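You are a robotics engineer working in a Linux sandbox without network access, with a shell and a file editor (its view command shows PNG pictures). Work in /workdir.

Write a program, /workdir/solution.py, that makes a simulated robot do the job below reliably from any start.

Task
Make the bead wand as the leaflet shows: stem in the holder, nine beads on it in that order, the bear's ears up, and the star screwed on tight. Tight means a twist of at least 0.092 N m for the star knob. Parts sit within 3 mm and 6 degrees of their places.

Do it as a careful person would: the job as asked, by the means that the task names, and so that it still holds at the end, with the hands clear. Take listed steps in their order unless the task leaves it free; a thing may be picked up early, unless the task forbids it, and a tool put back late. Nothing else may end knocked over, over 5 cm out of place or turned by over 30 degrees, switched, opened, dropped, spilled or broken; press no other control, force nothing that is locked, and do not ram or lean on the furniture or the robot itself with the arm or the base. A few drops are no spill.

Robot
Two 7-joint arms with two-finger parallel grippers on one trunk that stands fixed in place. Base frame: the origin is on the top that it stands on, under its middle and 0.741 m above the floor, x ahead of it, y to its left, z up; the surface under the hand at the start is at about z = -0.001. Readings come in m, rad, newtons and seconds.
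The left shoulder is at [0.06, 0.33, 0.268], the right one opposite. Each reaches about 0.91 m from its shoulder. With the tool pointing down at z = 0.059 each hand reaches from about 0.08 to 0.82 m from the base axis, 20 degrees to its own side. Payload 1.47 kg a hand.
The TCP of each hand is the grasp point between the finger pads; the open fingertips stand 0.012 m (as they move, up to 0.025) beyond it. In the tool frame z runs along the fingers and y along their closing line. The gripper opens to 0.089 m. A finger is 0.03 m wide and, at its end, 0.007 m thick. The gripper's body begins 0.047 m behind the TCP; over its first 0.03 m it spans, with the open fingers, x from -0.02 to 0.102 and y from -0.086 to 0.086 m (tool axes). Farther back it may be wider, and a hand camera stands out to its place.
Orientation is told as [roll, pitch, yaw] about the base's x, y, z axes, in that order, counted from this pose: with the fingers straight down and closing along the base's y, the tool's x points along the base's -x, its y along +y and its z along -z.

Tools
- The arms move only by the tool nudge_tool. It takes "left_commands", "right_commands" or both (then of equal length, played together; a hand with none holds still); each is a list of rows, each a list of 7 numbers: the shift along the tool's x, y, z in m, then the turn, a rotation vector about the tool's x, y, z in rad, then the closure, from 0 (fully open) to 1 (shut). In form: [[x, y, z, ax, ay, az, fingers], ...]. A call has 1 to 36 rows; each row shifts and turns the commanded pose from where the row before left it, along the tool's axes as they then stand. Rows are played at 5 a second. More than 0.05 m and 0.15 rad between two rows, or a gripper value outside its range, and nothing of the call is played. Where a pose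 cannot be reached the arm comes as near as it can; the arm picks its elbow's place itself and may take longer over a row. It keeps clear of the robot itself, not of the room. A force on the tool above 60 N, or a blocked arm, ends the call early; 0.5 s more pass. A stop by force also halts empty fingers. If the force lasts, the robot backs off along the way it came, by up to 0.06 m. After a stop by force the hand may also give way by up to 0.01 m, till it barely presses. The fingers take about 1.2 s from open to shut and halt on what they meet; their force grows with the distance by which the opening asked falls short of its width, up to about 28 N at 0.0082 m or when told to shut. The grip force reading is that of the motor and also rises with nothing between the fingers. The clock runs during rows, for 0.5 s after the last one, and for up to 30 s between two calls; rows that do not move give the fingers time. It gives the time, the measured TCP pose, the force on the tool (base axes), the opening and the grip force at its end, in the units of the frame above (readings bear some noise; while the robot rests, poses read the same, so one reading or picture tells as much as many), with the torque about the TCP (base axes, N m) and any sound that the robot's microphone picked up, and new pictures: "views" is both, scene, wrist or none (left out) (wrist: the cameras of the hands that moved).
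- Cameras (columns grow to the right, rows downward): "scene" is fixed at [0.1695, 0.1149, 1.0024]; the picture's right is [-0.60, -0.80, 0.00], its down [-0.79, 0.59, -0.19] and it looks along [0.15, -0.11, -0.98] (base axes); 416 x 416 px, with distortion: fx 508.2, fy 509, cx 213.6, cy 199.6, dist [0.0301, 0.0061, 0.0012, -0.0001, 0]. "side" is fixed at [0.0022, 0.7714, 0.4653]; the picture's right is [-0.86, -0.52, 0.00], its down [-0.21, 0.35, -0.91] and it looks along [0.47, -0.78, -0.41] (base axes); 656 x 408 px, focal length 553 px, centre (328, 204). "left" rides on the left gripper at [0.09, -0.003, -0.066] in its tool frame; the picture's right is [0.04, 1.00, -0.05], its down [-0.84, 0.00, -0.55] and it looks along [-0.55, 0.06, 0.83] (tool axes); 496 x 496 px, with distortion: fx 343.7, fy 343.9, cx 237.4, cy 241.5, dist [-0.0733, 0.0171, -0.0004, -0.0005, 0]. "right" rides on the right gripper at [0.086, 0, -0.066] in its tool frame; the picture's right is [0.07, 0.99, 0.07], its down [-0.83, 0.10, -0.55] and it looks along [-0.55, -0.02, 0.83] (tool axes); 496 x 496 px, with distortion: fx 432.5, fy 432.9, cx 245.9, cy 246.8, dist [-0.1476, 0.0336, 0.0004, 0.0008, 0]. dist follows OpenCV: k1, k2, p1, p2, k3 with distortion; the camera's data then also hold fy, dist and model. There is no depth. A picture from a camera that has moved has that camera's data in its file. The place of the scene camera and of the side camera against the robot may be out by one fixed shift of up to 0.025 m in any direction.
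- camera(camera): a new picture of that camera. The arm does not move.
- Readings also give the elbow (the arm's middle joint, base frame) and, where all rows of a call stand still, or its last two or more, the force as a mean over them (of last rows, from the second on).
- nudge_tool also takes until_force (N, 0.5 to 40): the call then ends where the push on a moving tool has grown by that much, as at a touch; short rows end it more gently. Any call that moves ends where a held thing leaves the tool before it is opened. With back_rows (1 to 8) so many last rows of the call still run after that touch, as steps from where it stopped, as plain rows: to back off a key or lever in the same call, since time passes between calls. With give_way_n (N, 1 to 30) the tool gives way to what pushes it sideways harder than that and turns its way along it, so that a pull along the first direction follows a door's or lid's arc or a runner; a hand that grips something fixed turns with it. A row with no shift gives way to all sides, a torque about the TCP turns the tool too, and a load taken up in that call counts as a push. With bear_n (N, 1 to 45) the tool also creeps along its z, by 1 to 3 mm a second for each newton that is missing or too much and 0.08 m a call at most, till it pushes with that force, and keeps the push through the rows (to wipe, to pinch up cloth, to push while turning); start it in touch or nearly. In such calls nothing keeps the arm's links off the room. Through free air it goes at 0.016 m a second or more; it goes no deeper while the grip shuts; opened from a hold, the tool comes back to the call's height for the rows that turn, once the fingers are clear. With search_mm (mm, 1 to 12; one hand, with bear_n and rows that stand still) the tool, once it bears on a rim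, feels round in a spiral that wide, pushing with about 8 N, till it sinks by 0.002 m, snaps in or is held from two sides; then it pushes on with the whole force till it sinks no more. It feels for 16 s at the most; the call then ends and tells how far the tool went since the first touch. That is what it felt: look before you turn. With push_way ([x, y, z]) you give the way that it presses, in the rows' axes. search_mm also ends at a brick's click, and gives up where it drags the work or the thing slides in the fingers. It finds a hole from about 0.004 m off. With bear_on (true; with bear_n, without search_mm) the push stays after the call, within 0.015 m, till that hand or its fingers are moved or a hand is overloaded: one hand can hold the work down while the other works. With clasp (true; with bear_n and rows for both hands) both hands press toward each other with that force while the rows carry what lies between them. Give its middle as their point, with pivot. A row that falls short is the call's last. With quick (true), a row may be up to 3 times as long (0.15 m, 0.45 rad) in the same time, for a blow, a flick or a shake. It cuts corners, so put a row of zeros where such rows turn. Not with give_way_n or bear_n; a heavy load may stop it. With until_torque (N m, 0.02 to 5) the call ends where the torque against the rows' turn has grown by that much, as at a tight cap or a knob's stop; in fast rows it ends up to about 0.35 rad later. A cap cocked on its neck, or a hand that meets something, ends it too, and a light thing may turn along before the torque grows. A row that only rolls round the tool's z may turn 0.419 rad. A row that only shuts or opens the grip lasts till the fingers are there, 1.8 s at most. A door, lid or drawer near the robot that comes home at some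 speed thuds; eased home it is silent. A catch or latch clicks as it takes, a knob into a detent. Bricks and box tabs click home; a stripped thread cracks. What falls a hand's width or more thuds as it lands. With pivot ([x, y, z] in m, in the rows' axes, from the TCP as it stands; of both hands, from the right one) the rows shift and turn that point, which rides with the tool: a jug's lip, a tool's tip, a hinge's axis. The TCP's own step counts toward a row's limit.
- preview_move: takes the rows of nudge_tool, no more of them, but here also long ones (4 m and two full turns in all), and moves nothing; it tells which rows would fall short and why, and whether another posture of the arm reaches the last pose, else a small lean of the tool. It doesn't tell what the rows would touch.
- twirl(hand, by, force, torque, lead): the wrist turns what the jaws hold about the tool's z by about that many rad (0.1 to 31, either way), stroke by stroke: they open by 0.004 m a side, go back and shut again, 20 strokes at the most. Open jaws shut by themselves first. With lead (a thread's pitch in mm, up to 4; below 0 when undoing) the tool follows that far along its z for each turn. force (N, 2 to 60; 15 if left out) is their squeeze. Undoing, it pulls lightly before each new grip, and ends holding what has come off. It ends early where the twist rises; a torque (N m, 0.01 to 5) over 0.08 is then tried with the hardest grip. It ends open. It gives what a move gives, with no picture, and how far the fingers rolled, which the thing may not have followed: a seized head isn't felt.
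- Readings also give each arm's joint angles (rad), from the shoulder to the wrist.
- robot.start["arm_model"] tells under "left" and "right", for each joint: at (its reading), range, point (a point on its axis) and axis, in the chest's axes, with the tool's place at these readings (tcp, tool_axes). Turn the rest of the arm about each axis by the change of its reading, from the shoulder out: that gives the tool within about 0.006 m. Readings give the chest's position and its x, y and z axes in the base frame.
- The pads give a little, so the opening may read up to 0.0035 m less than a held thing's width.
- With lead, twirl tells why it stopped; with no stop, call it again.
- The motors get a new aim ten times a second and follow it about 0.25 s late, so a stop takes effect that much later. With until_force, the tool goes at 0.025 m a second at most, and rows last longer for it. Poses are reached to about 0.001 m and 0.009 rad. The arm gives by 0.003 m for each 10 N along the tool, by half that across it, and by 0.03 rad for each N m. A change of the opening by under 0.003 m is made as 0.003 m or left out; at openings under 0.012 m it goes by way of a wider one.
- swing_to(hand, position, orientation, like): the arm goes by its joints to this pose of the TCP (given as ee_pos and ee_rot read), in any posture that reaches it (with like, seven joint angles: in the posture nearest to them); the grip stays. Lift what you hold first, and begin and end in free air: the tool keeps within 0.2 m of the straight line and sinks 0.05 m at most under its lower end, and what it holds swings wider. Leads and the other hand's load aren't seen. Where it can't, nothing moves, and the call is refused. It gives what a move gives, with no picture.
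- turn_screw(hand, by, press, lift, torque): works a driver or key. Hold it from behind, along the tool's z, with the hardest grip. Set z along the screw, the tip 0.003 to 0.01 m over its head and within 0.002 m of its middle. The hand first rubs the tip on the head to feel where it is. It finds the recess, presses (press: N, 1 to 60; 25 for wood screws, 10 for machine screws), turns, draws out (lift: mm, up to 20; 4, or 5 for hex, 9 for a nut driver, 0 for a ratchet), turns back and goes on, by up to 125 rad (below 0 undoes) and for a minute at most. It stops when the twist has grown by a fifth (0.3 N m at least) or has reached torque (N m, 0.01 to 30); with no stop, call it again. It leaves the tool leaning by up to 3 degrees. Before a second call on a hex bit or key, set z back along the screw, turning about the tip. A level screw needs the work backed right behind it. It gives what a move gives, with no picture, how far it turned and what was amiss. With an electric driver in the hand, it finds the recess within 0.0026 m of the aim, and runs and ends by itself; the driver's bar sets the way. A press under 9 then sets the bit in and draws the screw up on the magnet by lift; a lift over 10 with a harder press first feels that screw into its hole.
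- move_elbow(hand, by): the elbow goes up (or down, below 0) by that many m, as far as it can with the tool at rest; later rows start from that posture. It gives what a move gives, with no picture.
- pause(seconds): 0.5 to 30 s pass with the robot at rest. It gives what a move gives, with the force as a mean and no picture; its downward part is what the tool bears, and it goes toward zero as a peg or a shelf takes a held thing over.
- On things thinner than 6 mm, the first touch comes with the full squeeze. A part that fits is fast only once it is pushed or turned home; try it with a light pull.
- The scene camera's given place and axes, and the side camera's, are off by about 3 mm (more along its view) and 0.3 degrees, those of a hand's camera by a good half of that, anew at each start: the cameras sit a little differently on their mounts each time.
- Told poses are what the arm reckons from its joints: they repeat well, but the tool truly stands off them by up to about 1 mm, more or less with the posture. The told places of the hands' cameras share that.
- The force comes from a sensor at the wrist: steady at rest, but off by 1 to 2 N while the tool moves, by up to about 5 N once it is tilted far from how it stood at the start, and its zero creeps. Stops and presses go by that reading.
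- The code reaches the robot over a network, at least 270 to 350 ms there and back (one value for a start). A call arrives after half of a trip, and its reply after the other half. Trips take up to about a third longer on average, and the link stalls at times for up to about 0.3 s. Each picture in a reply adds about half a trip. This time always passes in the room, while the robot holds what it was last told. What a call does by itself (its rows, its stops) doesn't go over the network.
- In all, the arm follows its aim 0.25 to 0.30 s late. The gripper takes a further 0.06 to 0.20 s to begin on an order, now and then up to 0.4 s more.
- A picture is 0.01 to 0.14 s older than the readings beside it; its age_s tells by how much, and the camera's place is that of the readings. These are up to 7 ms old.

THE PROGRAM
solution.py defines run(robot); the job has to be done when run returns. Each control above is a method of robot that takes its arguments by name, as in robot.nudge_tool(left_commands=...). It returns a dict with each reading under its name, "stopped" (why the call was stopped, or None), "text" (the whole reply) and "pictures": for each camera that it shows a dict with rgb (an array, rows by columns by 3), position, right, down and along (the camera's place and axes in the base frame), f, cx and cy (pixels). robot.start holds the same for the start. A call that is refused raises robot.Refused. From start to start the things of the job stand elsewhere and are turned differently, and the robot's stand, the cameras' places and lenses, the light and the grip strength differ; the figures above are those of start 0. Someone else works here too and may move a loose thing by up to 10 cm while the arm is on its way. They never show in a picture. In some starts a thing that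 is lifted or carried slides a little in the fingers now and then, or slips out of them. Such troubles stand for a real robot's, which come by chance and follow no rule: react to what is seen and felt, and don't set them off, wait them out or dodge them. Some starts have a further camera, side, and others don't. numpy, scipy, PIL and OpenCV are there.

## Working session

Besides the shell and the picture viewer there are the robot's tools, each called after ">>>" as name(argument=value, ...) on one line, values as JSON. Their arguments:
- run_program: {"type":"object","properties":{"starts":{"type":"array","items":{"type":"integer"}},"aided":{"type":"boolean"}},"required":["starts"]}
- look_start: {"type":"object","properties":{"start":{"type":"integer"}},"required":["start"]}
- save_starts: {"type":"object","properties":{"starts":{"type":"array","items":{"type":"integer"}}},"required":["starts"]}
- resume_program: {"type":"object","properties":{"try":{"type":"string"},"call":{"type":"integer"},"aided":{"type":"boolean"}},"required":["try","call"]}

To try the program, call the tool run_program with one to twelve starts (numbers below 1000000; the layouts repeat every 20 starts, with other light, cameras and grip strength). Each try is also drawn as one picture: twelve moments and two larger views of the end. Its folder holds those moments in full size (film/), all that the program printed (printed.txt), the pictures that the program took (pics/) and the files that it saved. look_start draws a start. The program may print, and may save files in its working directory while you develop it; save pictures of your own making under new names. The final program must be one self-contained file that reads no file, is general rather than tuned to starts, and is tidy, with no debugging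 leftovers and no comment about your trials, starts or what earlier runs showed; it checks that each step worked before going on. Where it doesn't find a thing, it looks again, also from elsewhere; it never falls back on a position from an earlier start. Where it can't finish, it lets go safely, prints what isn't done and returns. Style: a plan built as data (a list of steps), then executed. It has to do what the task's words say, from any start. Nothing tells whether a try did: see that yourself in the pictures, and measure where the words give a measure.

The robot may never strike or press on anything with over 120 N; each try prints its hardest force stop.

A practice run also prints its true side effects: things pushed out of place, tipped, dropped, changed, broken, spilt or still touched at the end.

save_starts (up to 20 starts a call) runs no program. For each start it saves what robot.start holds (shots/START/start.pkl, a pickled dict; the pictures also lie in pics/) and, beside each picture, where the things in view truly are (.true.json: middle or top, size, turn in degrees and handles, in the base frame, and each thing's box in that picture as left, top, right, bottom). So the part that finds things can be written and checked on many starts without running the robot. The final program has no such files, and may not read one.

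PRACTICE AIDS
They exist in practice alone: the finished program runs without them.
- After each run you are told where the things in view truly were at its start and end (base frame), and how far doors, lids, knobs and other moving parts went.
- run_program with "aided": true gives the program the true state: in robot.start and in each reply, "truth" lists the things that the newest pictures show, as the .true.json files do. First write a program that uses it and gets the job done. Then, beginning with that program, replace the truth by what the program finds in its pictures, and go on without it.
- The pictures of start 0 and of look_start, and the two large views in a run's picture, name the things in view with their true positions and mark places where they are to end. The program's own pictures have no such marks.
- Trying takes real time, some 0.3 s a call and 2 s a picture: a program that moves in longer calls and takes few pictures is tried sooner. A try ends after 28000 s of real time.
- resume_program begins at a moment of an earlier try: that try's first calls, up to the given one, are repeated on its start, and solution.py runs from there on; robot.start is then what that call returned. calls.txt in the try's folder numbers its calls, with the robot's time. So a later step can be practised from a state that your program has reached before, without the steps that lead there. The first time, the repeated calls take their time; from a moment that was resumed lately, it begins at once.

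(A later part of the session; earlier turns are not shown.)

```bash
cd /workdir; cat src/50_parts.py
```

```text
# ------------------------------------------------------------------------------------------------
# The kit. Its sizes are those of a kit whose stem is 0.2 m long; the true scale is measured.
# ------------------------------------------------------------------------------------------------

STEM_LENGTH = 0.2
HANDLE_LENGTH = 0.0615
HANDLE_RADIUS = 0.00693
SHOULDER = 0.0653
ROD_RADIUS = 0.0018
HOLDER_HEIGHT = 0.0315
SOCKET_DEPTH = 0.0245
FLANGE_HEIGHT = 0.005
FLANGE_RADIUS = 0.0275
BOSS_RADIUS = 0.015
SOCKET_RADIUS = 0.0084
HUB_RADIUS = 0.0064
STAR_CENTRE = 0.024
STAR_RADIUS = 0.0166
STAR_THICKNESS = 0.010
EAR_SPAN = 0.0107
EAR_HEIGHT = 0.0092
HOLE_CONTRAST = 0.4      # by how much a bead's hole is darker than the face round it, at least
UPSIDE_DOWN = Pose(np.zeros(3), np.diag([1.0, -1.0, -1.0]))


def hexagon(radius):
    return heading(np.arange(6) * np.pi / 3) * radius


def lathe(*profile):
    """Points on a round body with the given (radius, height) pairs."""
    return np.vstack([ring(UP * height, UP, radius, 32) for radius, height in profile])


def ball(radius):
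    heights = np.linspace(-0.8, 0.8, 11)
    return lathe(*zip(radius * np.sqrt(1 - heights ** 2), radius * heights))


def star_parts():
    """The hub and the five points, about the star's middle; its faces look along y."""
    parts = [lathe((HUB_RADIUS, -STAR_CENTRE), (HUB_RADIUS, -0.011))]
    for point in np.pi / 2 + np.arange(5) * 2 * np.pi / 5:
        directions = heading(point + np.array([0, -1, -0.04, 0.04, 1]) * np.pi / 5)[:, :2]
        corners = directions * np.array([0, 0.51, 0.95, 0.95, 0.51])[:, None]
        parts.append(slab(corners * STAR_RADIUS, -STAR_THICKNESS / 2, STAR_THICKNESS / 2)[:, [0, 2, 1]])
    return parts


@dataclass(frozen=True, eq=False)
class Shape:
    """Convex parts about the middle, the half width that is gripped, and the reach down, up and all round."""
    parts: list
    half_width: float
    foot: float
    top: float
    reach: float


ROUND = Shape([ball(0.009)], 0.009, 0.0072, 0.0072, 0.009)
BEAR = Shape([ball(0.012)], 0.012, 0.0096, 0.0096, 0.0125)
RING = Shape([lathe((0.0078, -0.0048), (0.0085, -0.004), (0.0085, 0.004), (0.0078, 0.0048))],
             0.0085, 0.0048, 0.0048, 0.0095)
CUBE = Shape([np.vstack([np.array(signs) * (0.0064 + 0.0008 * np.eye(3))
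                         for signs in itertools.product((-1, 1), repeat=3)])], 0.0072, 0.0072, 0.0072, 0.0105)
STAR = Shape(star_parts(), STAR_THICKNESS / 2, STAR_CENTRE, STAR_RADIUS, 0.024)
HANDLE = np.vstack([hexagon(0.0058), slab(hexagon(HANDLE_RADIUS)[:, :2], 0.001, HANDLE_LENGTH)])
COLLAR = lathe((0.0053, HANDLE_LENGTH), (0.0053, SHOULDER))
REST_HEIGHT = 0.0166
REST = [((-0.015, -0.03, 0.0), (0.015, -0.012, 0.134)), ((-0.015, -0.03, 0.011), (0.015, -0.002, 0.019)),
        ((-0.015, -0.03, 0.053), (0.015, -0.002, 0.061)), ((-0.015, -0.03, 0.111), (0.015, 0.003, 0.12))]
SHAPES = {"white": RING, "brown": BEAR, "red": CUBE, "yellow": CUBE, "blue": CUBE,
          "orange": ROUND, "green": ROUND, "purple": ROUND, "pink": ROUND, "star": STAR}


@dataclass(eq=False)
class Thing:
    """A bead, known by its colour, or the star, or the stem; its z runs up the finished wand."""
    kind: str
    frame: Pose
    hue: float

    @property
    def shape(self):
        return SHAPES[self.kind]

    @property
    def place(self):
        return self.frame.p

    @property
    def axis(self):
        return self.frame.R[:, 2]

    @property
    def upright(self):
        return self.axis[2] > 0.95

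    def at(self, frame):
        return Thing(self.kind, frame, self.hue)


def blobs(mask, least):
    """The connected patches of a mask with their holes filled, each as an array of pixels."""
    labels, _ = ndimage.label(ndimage.binary_fill_holes(ndimage.binary_opening(mask)))
    for index, (rows, columns) in enumerate(ndimage.find_objects(labels), 1):
        pixels = np.argwhere(labels[rows, columns] == index)[:, ::-1] + (columns.start, rows.start)
        if len(pixels) >= least:
            yield pixels


def hue_of(picture, pixels):
    """The prevailing hue of the vivid ones among these pixels."""
    columns, rows = np.clip(np.round(pixels).astype(int), 0, picture.size - 1).T
    weight = picture.vivid[rows, columns] * picture.saturation[rows, columns]
    return np.degrees(np.angle(weight @ np.exp(1j * np.radians(picture.hue[rows, columns])))) % 360


HUE_BANDS = {"pink": (312, 351), "red": (346, 374), "orange": (9, 35), "yellow": (35, 68),
             "green": (115, 175), "blue": (188, 230), "purple": (240, 290)}


def coloured_blobs(picture, least):
    for colour, (low, high) in HUE_BANDS.items():
        for pixels in blobs(picture.tinted((low + high) / 2, (high - low) / 2), least):
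            yield colour, pixels


# ------------------------------------------------------------------------------------------------
# The leaflet. Places on it count in widths, to the right and up from the middle of its lower edge.
# ------------------------------------------------------------------------------------------------

LEAFLET_SLOPE = np.radians(60)
LEAFLET_HEIGHT = 0.72
PANELS = np.array([(-0.381 + 0.1897 * (i % 4), 0.526 - 0.2035 * (i // 4)) for i in range(12)])
BEAD_PANELS = PANELS[1:10]
LEAFLET_MARKS = [("yellow", (0.013, 0.146)), ("yellow", (0.383, 0.628)), ("pink", (0.383, 0.17))]


def on_leaflet(stand, spots, table):
    """Where spots on the leaflet lie; stand is its x, y, the bearing that it is read along, and its width."""
    x, y, yaw, width = np.moveaxis(np.asarray(stand, float), -1, 0)
    spots, ahead = np.asarray(spots, float), heading(yaw)
    upward = ahead * np.cos(LEAFLET_SLOPE) + UP * np.sin(LEAFLET_SLOPE)
    origin = np.stack([x, y, np.full_like(x, table + 0.003)], -1)
    return origin + width[..., None] * (spots[..., :1] * np.cross(ahead, UP) + spots[..., 1:] * upward)


def find_leaflet(picture, table):
    """How many of the leaflet's drawings the picture shows, and how the leaflet stands."""
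    seen = [(colour, pixels.mean(0), np.sqrt(len(pixels))) for colour, pixels in coloured_blobs(picture, 90)
            if picture.inside(pixels, 1).all()]
    if len(seen) < 4:
        return 0, None
    colours, middles, sizes = (np.array(column) for column in zip(*seen))
    spots = np.vstack([BEAD_PANELS, [spot for _, spot in LEAFLET_MARKS]])
    allowed = np.array([colours != ""] * 9 + [colours == colour for colour, _ in LEAFLET_MARKS])

    def misses(stands):
        points = on_leaflet(stands[:, None], spots, table)
        widths = stands[:, 3, None, None] / np.maximum(picture.pixel_size(points), 1e-5)[..., None]
        apart = norm(picture.project(points)[:, :, None] - middles) / widths
        return np.where(allowed & (sizes / widths > 0.04) & (sizes / widths < 0.14), apart, 1.0)

    stands = []
    for yaw, width, spot in itertools.product(np.arange(-0.6, 0.61, 0.05), np.arange(0.37, 0.48, 0.025), BEAD_PANELS):
        offset = on_leaflet((0, 0, yaw, width), spot, table)
        stands += [(*(at - offset)[:2], yaw, width) for at in picture.on_plane(middles, offset)]
    stands = np.array([stand for stand in stands if 0.25 < stand[0] < 0.75 and abs(stand[1]) < 0.45])
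    if not len(stands):
        return 0, None
    stand = stands[np.argmax(np.maximum(0, 1 - (misses(stands).min(2) / 0.05) ** 2).sum(1))]
    for bound in (0.05, 0.025):
        apart = misses(stand[None])[0]
        used = apart.min(1) < bound
        if used.sum() < 4:
            return 0, None
        goals = middles[apart.argmin(1)[used]]
        stand = optimize.least_squares(lambda s: (picture.project(on_leaflet(s, spots[used], table)) - goals).ravel(),
                                       stand, loss="soft_l1").x
    return int((misses(stand[None])[0].min(1) < 0.025).sum()), stand


def read_panel(picture, stand, panel, table):
    """The kind of bead that a panel shows, or None where the picture doesn't tell."""
    def pixels(offsets):
        return picture.project(on_leaflet(stand, panel + np.array(list(offsets)), table))

    def grid(xs, ys):
        return pixels(itertools.product(xs, ys))

    if not picture.clear(grid((-0.07, 0, 0.07), (-0.05, 0, 0.05))).all():
        return None
    middle = grid(np.linspace(-0.033, 0.033, 9), np.linspace(-0.033, 0.003, 7))
    paper = np.median(sample(picture.colour, grid((-0.072, 0.072), np.linspace(-0.03, 0.03, 9))), 0)
    inks = cv2.cvtColor(np.float32([sample(picture.colour, middle) / paper]), cv2.COLOR_RGB2HSV)[0]
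    coloured = inks[:, 1] > 0.25
    if coloured.mean() < 0.1:
        return "white" if np.median(inks[:, 2]) > 1.04 else None
    if coloured.mean() < 0.35:
        return None
    hue = np.degrees(np.angle(np.exp(1j * np.radians(inks[coloured, 0])).sum()))
    corners = sample(picture.colour, grid((-0.037, 0.037), (-0.037, 0.037))) / paper
    sides = sample(picture.colour, grid((-0.049, 0.049), (-0.005, 0.005))) / paper
    square = np.ptp(corners, axis=1).mean() > np.ptp(sides, axis=1).mean()
    muzzle = np.mean(inks[:, 1] < 0.6 * np.percentile(inks[:, 1], 85)) > 0.15
    shape = BEAR if muzzle else CUBE if square else ROUND
    return min(HUES, key=lambda kind: abs(wrap(HUES[kind] - hue, 360)) + 15 * (SHAPES[kind] is not shape))


def leaflet_solid(stand, table):
    corners = on_leaflet(stand, [(-0.51, 0), (0.51, 0), (0, LEAFLET_HEIGHT)], table)
    ahead = heading(stand[2])
    right, face = np.cross(ahead, UP), UP * np.cos(LEAFLET_SLOPE) - ahead * np.sin(LEAFLET_SLOPE)
    return Solid(np.array([-right, right, UP, face]), corners[[0, 1, 2, 0]] + 0.003 * face)


# ------------------------------------------------------------------------------------------------
# Finding the parts
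# ------------------------------------------------------------------------------------------------

def pale_blobs(picture, table):
    """The plain patches that are lighter than the table round them and end at a sharp edge."""
    span = int(0.035 * picture.focal[0] / (picture.camera.p[2] - table)) * 2 + 1
    light = cv2.GaussianBlur(picture.light, (0, 0), 1.0)
    around = cv2.medianBlur(np.clip(light * 100, 0, 255).astype(np.uint8), int(np.clip(span, 15, 201))) / 100
    for pixels in blobs((light > 1.1 * around + 0.02) & (picture.saturation < 0.25), 40):
        if len(pixels) < 5000:
            rim, normals = along_edge(cv2.convexHull(pixels)[:, 0].astype(float))
            if np.percentile(sample(light, rim - 2 * normals) / sample(light, rim + 2.5 * normals), 25) > 1.12:
                yield "white", pixels


def along_edge(corners):
    """Evenly spaced points on a convex polygon, and the outward normals there."""
    side, share, normals = walk_round(corners)
    return corners[side] * (1 - share) + np.roll(corners, -1, 0)[side] * share, normals


def spot_things(picture, table, scale):
    """The beads and the star that a picture shows whole on the table."""
    things = []
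    for kind, pixels in sorted([*coloured_blobs(picture, 40), *pale_blobs(picture, table)], key=lambda b: -len(b[1])):
        ray = picture.rays(pixels.mean(0))
        if ray[2] > -0.5 or not picture.inside(pixels, 1).all() or picture.clear(pixels).mean() < 0.99:
            continue
        place = picture.on_plane(pixels.mean(0), UP * (table + 0.008))
        facing = picture.on_plane(cv2.convexHull(pixels)[:, 0], place, ray) - place
        facing = np.float32(facing @ ring(0, ray, 1, 4)[:2].T * 1000 / scale)
        width, span = 2 * np.sqrt(cv2.contourArea(facing) / np.pi), 2 * cv2.minEnclosingCircle(facing)[1]
        solid = len(pixels) / max(cv2.contourArea(cv2.convexHull(pixels)), 1)
        hue = hue_of(picture, pixels)
        if kind in ("pink", "red"):
            strength = np.median(picture.saturation[pixels[:, 1], pixels[:, 0]])
            kind = "red" if (strength - 0.56) / 0.1 + wrap(hue - 350, 360) / 8 > 0 else "pink"
        if kind in ("red", "orange") and width > 21:
            kind = "brown"
        if kind == "yellow" and span > 28.5:
            kind = "star"
        least, most = {"star": (19, 45), "brown": (21, 29), "white": (11, 22)}.get(kind, (13, 22))
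        slim, full = (1.8, 0.6) if kind == "star" else (1.55, 0.85)
        if (least < width < most and span < slim * width and solid > full
                and all(norm(level(place - other.place)) > 0.01 for other in things)):
            height = scale * (HUB_RADIUS if kind == "star" else SHAPES[kind].foot)
            things.append(Thing(kind, Pose(picture.on_plane(pixels.mean(0), UP * (table + height)), np.eye(3)), hue))
    return things


def lying(place, angle, pitch=0.0):
    """The frame of a thing whose z points along a bearing, with its x level and its y up."""
    along, across = slanted(angle, np.pi / 2 - pitch), heading(angle + np.pi / 2)
    return Pose(np.asarray(place), np.column_stack([across, np.cross(along, across), along]))


def spot_stem(picture, table):
    """The frame of the lying stem and the hue of its pink handle, or None."""
    for pixels in blobs(picture.tinted(336, 24), 150):
        if not picture.clear(pixels, 1).all() or picture.rays(pixels.mean(0))[2] > -0.5:
            continue
        points = picture.on_plane(pixels, UP * (table + REST_HEIGHT))
        middle = points.mean(0)
        _, spread, axes = np.linalg.svd(points - middle, full_matrices=False)
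        length, width = spread[:2] * np.sqrt(12 / len(points))
        if 0.05 < length < 0.095 and 0.009 < width < 0.026:
            collar_and_rest = [(length / 2 + 0.003, 0)] * 4 + list(
                itertools.product(length * np.linspace(0.7, 1.3, 6), (-0.008, 0.008)))
            colour = [sample(picture.saturation * picture.tinted(35, 30),
                             picture.project(middle + way * np.array(collar_and_rest) @ axes[:2])).sum()
                      for way in (1, -1)]
            along = axes[0] * (1 if colour[0] > colour[1] else -1)
            return lying(middle - along * length / 2, bearing(along)), hue_of(picture, pixels)
    return None


def fit_stem(pictures, stem, hue, scale, rise=0.0):
    """The frame of the lying stem, up to `rise` higher or lower than thought, and the share of edges found."""
    views = [(picture, picture.tint(hue), [HANDLE * scale]) for picture in pictures]
    values, found = fit_outlines(views, lambda values: lying(values[:3], values[3]), [*stem.p, bearing(stem.R[:, 2])],
                                 [0.02, 0.02, rise, 0.3], (16, 12, 8, 4, 2), bleed=1)
    return lying(values[:3], values[3]), found


def slid(hold, about, values):
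    """A held thing's frame after a slide along the tool's axes and a turn between the pads."""
    return hold.turned(EY * values[3], hold.out(about)).shifted(values[:3])


def fit_held_stem(picture, hold, hue, scale):
    """Where the stem is in the fingers, from its collar and the end of its handle."""
    picture.hidden[:] = 0
    shaded = copy.copy(picture)
    shaded.hidden = picture.cover((picture.tool @ hold).out(scale * lathe((0.011, 0.036), (0.016, 0.07))))
    views = [(shaded, picture.tint(hue), [HANDLE * scale]), (picture, picture.tint(48), [COLLAR * scale])]
    values, found = fit_outlines(views, lambda values: picture.tool @ slid(hold, UP * 0.04, values), np.zeros(4),
                                 [0.0003, 0.0003, 0.004, 0.1], (14, 10, 6, 3, 2), bleed=1)
    return slid(hold, UP * 0.04, values), found


def stances(shape):
    """The ways of standing on the table that differ in outline, and of the star's lying: axes and height."""
    turns = {CUBE: bearings(12)[:3], STAR: bearings(12)[:6]}.get(shape, [0.0])
    result = [(turn(UP * angle), shape.foot) for angle in turns]
    if shape is STAR:
        result += [(lying(0, angle, -0.05).R, 0.0056) for angle in bearings(15)]
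    return result


def view_of(picture, thing, scale):
    image = np.log(picture.colour + 0.3) if thing.kind == "white" else picture.tint(thing.hue)
    return picture, image, [part * scale for part in thing.shape.parts]


def fit_thing(picture, thing, table, scale, options):
    """A thing on the table in that stance which fits its outline best, and the share of edges found."""
    view, best = view_of(picture, thing, scale), (thing, 0.0)
    for axes, height in options:
        def place(values):
            return Pose(np.r_[values[:2], table + height * scale], turn(UP * values[2]) @ axes)

        bulk = axes @ np.mean([part.mean(0) for part in view[2]], 0)
        start = picture.on_plane(picture.project(thing.place), UP * (table + height * scale) + bulk) - bulk
        values, found = fit_outlines([view], place, [*start[:2], 0], [0.01, 0.01, 2], bleed=0.6)
        if found > best[1] + 0.02:
            best = (thing.at(place(values)), found)
    return best


def hole_contrast(picture, frame, shape, scale):
    """How clearly the picture shows the dark mouth of the hole of a bead that lies so."""
    facing = frame.R[:, 2] @ unit(picture.camera.p - frame.p)
    if abs(facing) < 0.4:
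        return 0.0
    rings = [ring(UP * np.sign(facing) * shape.foot, UP, radius, 10) for radius in (0.001, 0.0042)]
    inner, outer = sample(picture.value, picture.project(frame.out(scale * np.array(rings))))
    return max(0.0, 1 - inner.mean() / np.percentile(outer, 20))


def fit_fallen(pictures, thing, table, scale):
    """A bead that lies on its side, from its hole and its outline; None if no hole shows."""
    shape = thing.shape
    middle = pictures[0].on_plane(pictures[0].project(thing.place), UP * (table + 0.98 * shape.half_width * scale))
    pitches = np.linspace(0, 0.9, 7) if shape in (ROUND, BEAR) else [0.0]
    frames = [lying(middle, angle, pitch) for angle in bearings(48) for pitch in pitches]
    contrast = [sum(hole_contrast(picture, frame, shape, scale) ** 2 for picture in pictures) for frame in frames]
    if max(contrast) < HOLE_CONTRAST ** 2:
        return None
    axis = frames[np.argmax(contrast)].R[:, 2]
    values, found = fit_outlines([view_of(picture, thing, scale) for picture in pictures],
                                 lambda values: lying(values[:3], *values[3:]),
                                 [*middle, bearing(axis), np.arcsin(axis[2])],
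                                 [0.003, 0.003, 0.001, 0.3, 0.2 * max(pitches)], bleed=0.6)
    return thing.at(lying(values[:3], *values[3:])) if found > 0.4 else None


def ears_up(pictures, bear, scale):
    """The bear with its axis toward the end at which ears stand out of its outline; None if neither shows any."""
    votes = np.zeros((2, 48))
    for picture in pictures:
        middle, _ = fit_outlines([view_of(picture, bear, scale)], lambda place: Pose(place, bear.frame.R), bear.place,
                                 [0.002] * 3, bleed=0.6)
        ears = np.array([ring(end * bear.axis * EAR_HEIGHT, bear.axis, EAR_SPAN, 48) for end in (1, -1)])
        stand_out = norm(np.cross(ears, unit(picture.camera.p - middle))) > 1.09 * BEAR.half_width
        tint = picture.tint(bear.hue)
        brown = sample(tint, picture.project(middle + scale * ears)) / sample(tint, picture.project(middle))
        votes += stand_out * np.clip(3 * brown - 1, -1, 1)
    upper, lower = (votes[:, :24] + votes[:, 24:]).max(1)
    if abs(upper - lower) < 1:
        return None
    return bear if upper > lower else bear.at(bear.frame @ UPSIDE_DOWN)


def spot_hole(picture, near, axis, scale):
    """The middle of a hole's mouth near a place on a bead's end face, and how plainly its rims show."""
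    rings = np.array([ring(0, axis, radius * scale, 20) for radius in np.arange(0.0021, 0.0062, 0.0004)])
    image = np.log(cv2.GaussianBlur(picture.light, (0, 0), 0.7) + 0.05)
    for span, count in ((0.004, 25), (0.0003, 7)):
        offsets = list(itertools.product(np.linspace(-span, span, count), repeat=2))
        places = near + offsets @ ring(0, axis, 1, 4)[:2]
        steps = np.diff(sample(image, picture.project(places[:, None, None] + rings)), axis=1)
        score = (np.tanh(steps / 0.06).mean(2) ** 4).sum(1)
        near = places[score.argmax()]
    return near, score.max()


def fit_held_bead(picture, thing, hold, scale):
    """Where a bead is in the fingers, from its hole, and how it is tipped, from its outline; None if unseen."""
    frame, end = picture.tool @ hold, UP * thing.shape.foot * scale
    mouth, plainness = spot_hole(picture, frame.out(end), frame.R[:, 2], scale)
    if plainness < 0.3:
        return None
    mouth = picture.tool.into(mouth)
    hold = pose_with(end, mouth, hold.R)
    if thing.kind == "white":
        return hold
    views = [view_of(picture, thing, scale)]
    tilt, found = fit_outlines(views, lambda tilt: picture.tool @ hold.turned(hold.R[:, :2] @ tilt, mouth), np.zeros(2),
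                               [0.3, 0.3], (9, 6, 4, 2.5, 2), 0.02, bleed=1)
    return hold.turned(hold.R[:, :2] @ tilt, mouth) if found > 0.7 and norm(tilt) > 0.16 else hold


def fit_held_star(picture, thing, hold, scale):
    """Where the star is in the fingers; None if it is not close to where it was."""
    views = [view_of(picture, thing, scale)]
    shift, found = fit_outlines(views, lambda shift: picture.tool @ hold.shifted(shift), np.zeros(3),
                                [0.002, 0.0003, 0.001], (8, 5, 3, 2), 0.02, bleed=1)
    return hold.shifted(shift) if found > 0.6 and norm(shift) < 0.002 else None


def spot_tip(picture, near):
    """The line of sight to the glinting end of the rod, or None."""
    size = 0.0008 / picture.pixel_size(near)
    pale = np.log(picture.colour.min(2) + 0.2)
    offsets = np.array(list(itertools.product(np.linspace(-6, 6, 61), repeat=2))) * size
    pixels = picture.project(near) + offsets[norm(offsets) <= 6 * size]
    pixels = pixels[picture.clear(pixels, 8)]
    if not len(pixels):
        return None
    pale = cv2.GaussianBlur(pale, (0, 0), 0.5 * size)
    around = sample(pale, pixels[:, None] + 2.1 * size * heading(bearings(12))[:, :2])
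    glint = sample(pale, pixels) - around.mean(1) - 0.5 * around.std(1)
    return picture.rays(pixels[glint.argmax()]) if glint.max() > 0.12 else None


def shows_colour(picture, kind, centre, radius):
    """Whether the picture has a bead's colour all over that disc."""
    toward = unit(picture.camera.p - centre)
    pixels = picture.project(np.vstack([ring(centre, toward, share * radius, 24) for share in (0.35, 0.55, 0.7, 0.8)]))
    coloured = picture.saturation > 0.22
    if kind == "white":
        return sample(coloured.astype(np.uint8), pixels).mean() < 0.2
    return sample((coloured & (np.abs(wrap(picture.hue - HUES[kind], 360)) < 24)).astype(np.uint8), pixels).mean() > 0.45


def holder_score(picture, places, scale):
    """How much the picture looks like the holder at each of these places on the table."""
    light, score = np.log(cv2.GaussianBlur(picture.light, (0, 0), 0.8) + 0.05), 0
    around = heading(np.linspace(0, 2 * np.pi, 24, endpoint=False))
    for radius, height in ((FLANGE_RADIUS, FLANGE_HEIGHT), (BOSS_RADIUS, HOLDER_HEIGHT), (0.0072, HOLDER_HEIGHT)):
        steps = radius + np.array([-0.002, 0, 0.002])[:, None, None, None]
        pixels = picture.project(places[:, None] + scale * (UP * height + around * steps))
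        shades = sample(light, pixels)
        step = shades[0] - shades[2] if radius == FLANGE_RADIUS else np.ptp(shades, axis=0)
        plain = picture.clear(pixels[1]) & (sample(picture.saturation, pixels[0]) < 0.25)
        score = score + np.mean(np.clip(step / 0.25, -1, 1) * plain, 1) * (2 if radius == FLANGE_RADIUS else 1)
    return score / 4


def spot_holder(picture, near, within):
    """The likeliest place and scale of the holder near a place on the table, and how sure that is."""
    best = (-1.0, near, 1.0)
    for span, step in ((within, 0.003), (0.004, 0.001)):
        offsets = np.arange(-span, span + 1e-6, step)
        places = best[1] + np.array(list(itertools.product(offsets, offsets, [0])))
        places = places[picture.clear(picture.project(places))]
        for scale in np.arange(0.96, 1.27, 0.06) if len(places) else ():
            scores = holder_score(picture, places, scale)
            if scores.max() > best[0]:
                best = (scores.max(), places[scores.argmax()], scale)
    return best


def fit_holder(pictures, foot, scale):
    """The middle of the socket's mouth, the bearing of its corners, the scale, and the share of edges found."""
    def place(values):
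        return Pose(values[:3], turn(UP * values[3]) * values[4])

    rims = [[ring(0, UP, BOSS_RADIUS - 0.0005)], [ring(UP * (FLANGE_HEIGHT - HOLDER_HEIGHT), UP, FLANGE_RADIUS)]]
    views = [(picture, picture.light, rim) for picture in pictures for rim in rims]
    values, _ = fit_outlines(views, place, [*(foot + UP * HOLDER_HEIGHT * scale), 0, scale], [0.01] * 3 + [1, 0.2],
                             (10, 8, 5, 3))
    angles = np.radians(np.arange(0, 360, 5))
    circle = values[:3] + heading(angles) * 0.94 * SOCKET_RADIUS * values[4]
    shade = sum(sample(picture.light, picture.project(circle)) for picture in pictures)
    values[3] = np.angle(-shade @ np.exp(6j * angles)) / 6
    views += [(picture, -picture.light, [hexagon(SOCKET_RADIUS)]) for picture in pictures]
    values, found = fit_outlines(views, place, values, [0.01] * 3 + [1, 0.2], (2.5, 2, 2))
    return values[:3], values[3], values[4], found
```

```bash
cd /workdir; cat src/60_bench.py
```

```text
# ------------------------------------------------------------------------------------------------
# The bench. Its axes: x away from the robot and y to the left, from the foot of the holder.
# ------------------------------------------------------------------------------------------------

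SIGHT = unit((0, -0.15, 1))
HOLDER_TO_LEAFLET = 0.16
BACK_WALL = 0.37
SIDE_WALL = -0.585
REST_SPOT = (0.07, 0.2)
SURVEY = [(-0.08, 0.0), (-0.02, 0.26), (-0.2, 0.08), (-0.14, -0.22), (0.06, -0.3)]
WIDER_SURVEY = [(0.1, 0.0), (0.12, 0.36), (-0.14, 0.4), (-0.25, -0.1), (-0.1, -0.42), (0.2, -0.38)]


class Bench:
    """What is known of the things on the bench, and the looks by which it is learnt."""

    def __init__(self, body):
        self.body, self.room = body, body.room
        self.first_pictures = body.robot.start["pictures"]
        self.mounts = {hand: body.arms[hand].tool.inverse() @ Picture(self.first_pictures[hand]).camera
                       for hand in HANDS}
        self.shifts = {hand: camera_shift(self.first_pictures[hand], self.mounts[hand]) for hand in HANDS}
        self.greys = {hand: [] for hand in HANDS}
        self.scale = 1.1
        self.leaflet = self.frame = self.socket = self.rest = self.stem = None
        self.tips = []

    def shoot(self, hand):
        """A picture from a hand, with the robot's own parts marked as hidden."""
        body, opening = self.body, self.body.opening(hand)
        data = body.robot.camera(camera=hand)["pictures"][hand]
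        if opening > FULL_OPENING - 0.001:
            self.greys[hand].append(unit(Picture(data).grey))
            if self.shifts[hand][0] < 0.8:
                self.shifts[hand] = camera_shift(data, self.mounts[hand])
        shift = self.shifts[hand][1]
        picture = Picture(data, shift, np.median(self.greys[hand], 0) if self.greys[hand] else None)
        picture.tool = picture.camera @ Pose(-shift, np.eye(3)) @ self.mounts[hand].inverse()
        for part in finger_parts(opening):
            picture.hide(picture.tool.out(part), 1)
        knuckles = hand_balls(opening)[-6:]
        picture.hide_balls(np.column_stack([picture.tool.out(knuckles[:, :3]), 0.8 * knuckles[:, 3]]))
        other = OTHER[hand]
        picture.hide_balls(np.hstack(body.shape(other, body.posture(other), body.opening(other)))[0])
        return picture

    def look(self, target, distance, directions, hands=HANDS):
        """Takes a picture of a place from one of these directions, the earlier ones preferred."""
        ways = []
        for rank, toward in enumerate(directions):
            line = chain(target + 0.03 * toward, target + distance * toward, 0.012, 12)[None]
            if self.room.gap(line, [*self.room.large.values(), *self.room.trunk, *self.room.columns])[0] < 0:
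                continue
            for hand, yaw in itertools.product(hands, bearings(12)):
                mount = self.mounts[hand]
                axes = turn_onto(attitude(yaw) @ mount.R @ SIGHT, -toward) @ attitude(yaw)
                ways.append(Way(hand, [pose_with(mount.out(SIGHT * distance), target, axes)], FULL_OPENING,
                                rank / len(directions) + 2 * (1 + axes[2, 2])))
        return self.shoot(self.body.begin(ways, "a place to look from").hand)

    def overlook(self, target, distance=0.36, hands=HANDS):
        directions = [UP, *(slanted(angle, slant) for slant in (0.25, 0.5) for angle in bearings(6))]
        return self.look(target, distance, directions, hands)

    def look_twice(self, target, distance, angle):
        """Two pictures of a place, from about this bearing and from the opposite one."""
        return [self.look(target, distance, [slanted(side + off, 0.45) for off in (0, -0.4, 0.4, -0.8, 0.8)])
                for side in (angle, angle + np.pi)]

    def look_round(self, target):
        """Slanted pictures of a place from one side after the other, as far as the hands can get there."""
        for side in self.body.chance.uniform(0, 2 * np.pi) + bearings(5):
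            with contextlib.suppress(Trouble):
                yield self.look(target, 0.19, [slanted(side + off, slant)
                                               for slant in (0.8, 0.65) for off in (0, -0.3, 0.3)])

    def place_bench(self, foot, yaw, doubt=0.0):
        self.frame = Pose(foot, turn(UP * yaw))
        self.room.table = foot[2]
        ahead, left, _ = self.frame.R.T
        self.room.large["back wall"] = Solid(np.array([-ahead]), self.frame.out([EX * BACK_WALL]))
        self.room.large["side wall"] = Solid(np.array([left]), self.frame.out([EY * (SIDE_WALL + doubt)]))
        self.room.large["tubs"] = box(self.frame, (BACK_WALL - 0.14, -1, -1), (1, 1, 0.075))
        self.room.large["leaflet"] = leaflet_solid(self.leaflet, foot[2])
        self.body.choose_rests()

    def place_leaflet(self, stand):
        self.leaflet = stand
        self.place_bench(np.r_[stand[:2], -0.005] - HOLDER_TO_LEAFLET * heading(stand[2]), stand[2], 0.04)

    def read_leaflet(self):
        """The kinds of the nine beads, from the lowest up."""
        marks, stand = max((find_leaflet(Picture(data), -0.005) for data in self.first_pictures.values()),
                           key=lambda found: found[0])
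        if marks >= 6:
            self.place_leaflet(stand)
        votes = [[] for _ in BEAD_PANELS]
        for aside, slant in ((0, 0.8), (0.3, 0.7), (-0.3, 0.7), (0.5, 0.9), (-0.5, 0.9), (0, 0.5)):
            if self.leaflet is None:
                target, yaw = heading(aside) * 0.55 + UP * 0.2, aside
            else:
                target, yaw = on_leaflet(self.leaflet, BEAD_PANELS.mean(0), self.room.table), self.leaflet[2] - aside
            picture = self.look(target, 0.42, [slanted(yaw + np.pi + off, slant) for off in (0, -0.3, 0.3)])
            marks, stand = find_leaflet(picture, -0.005)
            if marks < 7:
                continue
            self.place_leaflet(stand)
            for seen, panel in zip(votes, BEAD_PANELS):
                seen += filter(None, [read_panel(picture, stand, panel, self.room.table)])
            order = [max(seen, key=seen.count, default=None) for seen in votes]
            if all(seen.count(kind) > max(1, len(seen) / 2) for seen, kind in zip(votes, order)):
                return order
        raise Trouble("the leaflet can't be read")

    def find_holder(self):
        """Measures the socket, and from it the table's height and the kit's scale."""
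        for spot in ((0, 0, 0), (-0.03, 0.1, 0), (-0.03, -0.1, 0)):
            near = self.frame.out(spot)
            sure, foot, scale = spot_holder(self.masked(self.overlook(near, 0.32)), near, 0.09)
            if sure < 0.35:
                continue
            mouth, corners, scale, found = fit_holder(self.look_twice(foot + UP * 0.03, 0.2, np.pi / 2), foot, scale)
            if found > 0.5:
                self.socket, self.scale = Pose(mouth, turn(UP * corners)), scale
                self.place_bench(mouth - UP * HOLDER_HEIGHT * scale,
                                 self.leaflet[2] + wrap(corners - self.leaflet[2], np.pi / 3))
                self.room.small["holder"] = Post(mouth, BOSS_RADIUS * scale)
                self.room.small["flange"] = Post(self.frame.p + UP * FLANGE_HEIGHT * scale, FLANGE_RADIUS * scale)
                return
        raise Trouble("the holder isn't to be seen")

    def find_stem(self):
        """The stem where it lies, on its rest or on the table."""
        for spot in [REST_SPOT, *SURVEY, *WIDER_SURVEY]:
            try:
                self.stem = None
                seen = spot_stem(self.masked(self.overlook(self.frame.out((*spot, 0)))), self.room.table)
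                if seen is None:
                    continue
                pictures = self.look_twice(seen[0].out(UP * 0.04), 0.2, bearing(seen[0].R[:, 0]))
            except Trouble:
                continue
            stem, found = fit_stem(pictures, *seen, self.scale, 0.02)
            if found > 0.6:
                on_rest = stem.p[2] - self.room.table > 0.7 * REST_HEIGHT * self.scale
                stem.p[2] = self.room.table + self.scale * (REST_HEIGHT if on_rest else 0.87 * HANDLE_RADIUS)
                self.stem = stem
                if on_rest and not self.rest:
                    self.rest = stem
                    self.room.small.update({part: box(stem, *np.multiply(part, self.scale)) for part in REST})
                for picture in pictures:
                    self.take_in(picture)
                return Thing("stem", stem, seen[1])
        raise Trouble("the stem isn't to be seen")

    def masked(self, picture):
        """Hides what could be taken for a bead: the leaflet, the holder, the stem and its rest."""
        spots = list(itertools.product(np.linspace(-0.52, 0.52, 9), np.linspace(0, LEAFLET_HEIGHT + 0.02, 9)))
        picture.hide(on_leaflet(self.leaflet, spots, self.room.table))
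        if self.socket:
            top = STEM_LENGTH if self.tips else HOLDER_HEIGHT
            picture.hide(self.frame.out(self.scale * lathe((BOSS_RADIUS, 0), (BOSS_RADIUS, top / 2),
                                                           (BOSS_RADIUS, top))), 1)
        if self.stem:
            picture.hide(self.stem.out(self.scale * HANDLE), 2)
        for corners in REST if self.rest else ():
            part = self.scale * np.array(list(itertools.product(*zip(*corners))))
            part[:, 1] = np.maximum(part[:, 1], -REST_HEIGHT * self.scale)
            picture.vivid &= ~(picture.cover(self.rest.out(part), 2).astype(bool) & picture.tinted(30, 28))
        return picture

    def take_in(self, picture):
        """Brings the list of things up to date from a picture, and gives those that it shows."""
        seen = [thing for thing in spot_things(self.masked(picture), self.room.table, self.scale)
                if thing.place[0] > -0.02 and norm(thing.place - self.frame.p) < 0.56
                and min(body.distance(thing.place) for body in self.room.things(self.room.small)) > 0]
        for thing in self.things:
            rim = ring(thing.place, UP, 1.3 * thing.shape.reach * self.scale, 8)
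            in_view = picture.clear(picture.project(rim)).all() and unit(picture.camera.p - thing.place)[2] > 0.75
            if in_view or any(norm(thing.place - other.place) < 0.012 for other in seen):
                self.room.small.pop(thing)
        for thing in seen:
            self.add(thing)
        return seen

    @property
    def things(self):
        return [thing for thing in self.room.small if isinstance(thing, Thing)]

    def add(self, thing):
        upper_half = min(thing.place[2] - self.room.table, thing.shape.top * self.scale)
        self.room.small[thing] = Post(thing.place + UP * upper_half, thing.shape.reach * self.scale)
        return thing

    def survey(self, spots=SURVEY):
        for spot in spots:
            try:
                self.take_in(self.overlook(self.frame.out((*spot, 0))))
            except Trouble:
                continue

    @staticmethod
    def nearest(things, kind, place):
        return min((thing for thing in things if thing.kind == kind), key=lambda thing: norm(thing.place - place),
                   default=None)

    def find(self, kind, near=None):
        """Looks for a thing of this kind: where one was last seen, round there, then all over the bench."""
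        places = [self.frame.out((*spot, 0)) for spot in (*SURVEY, *WIDER_SURVEY)]
        for _ in range(30):
            known = self.nearest(self.things, kind, self.frame.p if near is None else near)
            try:
                if known:
                    del self.room.small[known]
                    places.insert(0, known.place)
                    thing = self.examine(kind, known.place)
                    if thing:
                        return thing
                elif places:
                    self.take_in(self.overlook(places.pop(0)))
            except Trouble:
                continue
        raise Trouble(f"no {kind} part is to be seen")

    def examine(self, kind, near):
        """Looks closely at a thing of this kind near a place, to tell just how it lies; None if there is none."""
        table, scale, pictures = self.room.table, self.scale, [self.overlook(near, 0.21)]
        rough = self.nearest(self.take_in(pictures[0]), kind, near)
        if rough is None or norm(level(rough.place - near)) > 0.04:
            return None
        del self.room.small[rough]
        standing, found = fit_thing(pictures[0], rough, table, scale, stances(rough.shape))
        stands = found > 0.5 and (rough.shape is STAR
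                                  or hole_contrast(pictures[0], standing.frame, rough.shape, scale) > HOLE_CONTRAST)
        if rough.shape is STAR or (stands and rough.shape is not BEAR):
            return self.add(standing) if stands else None
        for picture in self.look_round(rough.place):
            pictures.append(picture)
            thing = standing if stands else fit_fallen(pictures, standing if found > 0.7 else rough, table, scale)
            if thing and thing.shape is BEAR:
                thing = ears_up(pictures, thing, scale)
            if thing and len(pictures) > 2:
                return self.add(thing)
        return None

    def confirm(self, picture, thing):
        """The thing as this picture shows it, if it still lies as it did."""
        stance = (thing.frame.R, (thing.place[2] - self.room.table) / self.scale)
        seen, found = fit_thing(picture, thing, self.room.table, self.scale, [stance])
        turned = thing.shape in (CUBE, STAR) and seen.frame.R[:, 0] @ thing.frame.R[:, 0] < 0.98
        if found < 0.55 or norm(seen.place - thing.place) > 0.006 or turned:
            raise Trouble(f"the {thing.kind} part is no longer where it was")
        sight, moved = unit(picture.camera.p - thing.place), seen.place - thing.place
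        place = seen.place - level(sight) * (level(sight) @ moved)  # a flat view tells little along itself
        return thing.at(Pose(place, (seen if thing.shape in (CUBE, STAR) else thing).frame.R))

    def measure_tip(self, pictures):
        """The rod's tip as two pictures from one hand show it, or else as it was seen before."""
        sights = [(picture.camera.p, spot_tip(picture, self.tip)) for picture in pictures]
        sights = [sight for sight in sights if sight[1] is not None]
        agree = False
        if len(sights) > 1:
            point, miss = meet(*zip(*sights))
            agree = miss < 0.0005 and abs(point[2] - self.tip[2]) < (0.007 if len(self.tips) < 3 else 0.003)
            self.tips += [point] * int(agree)
        places = [origin + ray * (self.tip[2] - origin[2]) / ray[2] for origin, ray in sights]
        if agree:
            return places[-1]
        return next((place for place in places if norm(place - self.tip) < 0.002), self.tip)

    @property
    def tip(self):
        return np.median(self.tips, 0)

    @property
    def whole_wand(self):
        return Post(self.socket.p + UP * (STEM_LENGTH - SOCKET_DEPTH) * self.scale, BEAR.reach * self.scale)

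    def look_at_wand(self, target, slant=0.7):
        return self.look(target, 0.2, [slanted(angle, slant) for angle in self.body.chance.permutation(bearings(8))])

    def stem_stands(self):
        """Whether the stem stands in the holder, right down."""
        foot = self.socket.shifted(-UP * SOCKET_DEPTH * self.scale)
        self.room.small["rod"] = Post(foot.p + UP * (STEM_LENGTH + SOCKET_DEPTH) * self.scale, 0.008)
        picture = self.look_at_wand(foot.p + UP * 0.05)
        if not shows_colour(picture, "pink", foot.p + UP * 0.04 * self.scale, HANDLE_RADIUS):
            del self.room.small["rod"]
            return False
        place, found = fit_outlines([(picture, picture.tint(48), [COLLAR * self.scale])], lambda p: Pose(p, foot.R),
                                    foot.p, [0.001, 0.001, 0.01], (10, 6, 3, 2), bleed=1)
        if found < 0.5 or norm(place - foot.p) > 0.006:
            return False
        self.tips = [foot.p + UP * STEM_LENGTH * self.scale]
        self.room.small["rod"] = Post(self.tip, 0.005)
        self.stack_up(foot.p + UP * SHOULDER * self.scale, HANDLE_RADIUS)
        return True

    def stack_up(self, top, radius):
        below = self.room.small.get("stack", Post(top, 0.0))
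        self.room.small["stack"] = Post(top, max(radius * self.scale, below.radius))

    @property
    def stack_top(self):
        return self.room.small["stack"].top

    def bead_sits(self, kind):
        """Whether a bead of this kind now lies on top of the stack."""
        shape = SHAPES[kind]
        half = UP * shape.foot * self.scale
        picture = self.look_at_wand(self.stack_top + half, 0.5)
        if not shows_colour(picture, kind, self.stack_top + half, shape.half_width * self.scale):
            return False
        self.stack_up(self.stack_top + 2 * half, shape.reach)
        return True

    def star_on_rod(self):
        """The star as it sits on the rod."""
        middle = self.tip + UP * (STAR_CENTRE - 0.005) * self.scale
        self.room.small["star"] = Post(middle + UP * STAR_RADIUS * self.scale, STAR_RADIUS * self.scale)
        picture = self.overlook(middle, 0.19)
        stances = [(turn(UP * angle), 0.0) for angle in bearings(12)[:6]]
        star, found = fit_thing(picture, Thing("star", Pose(middle, np.eye(3)), HUES["yellow"]), middle[2], self.scale,
                                stances)
        if found < 0.5 or norm(star.place - middle) > 0.005:
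            del self.room.small["star"]
            raise Trouble("the star isn't on the rod")
        return star
```

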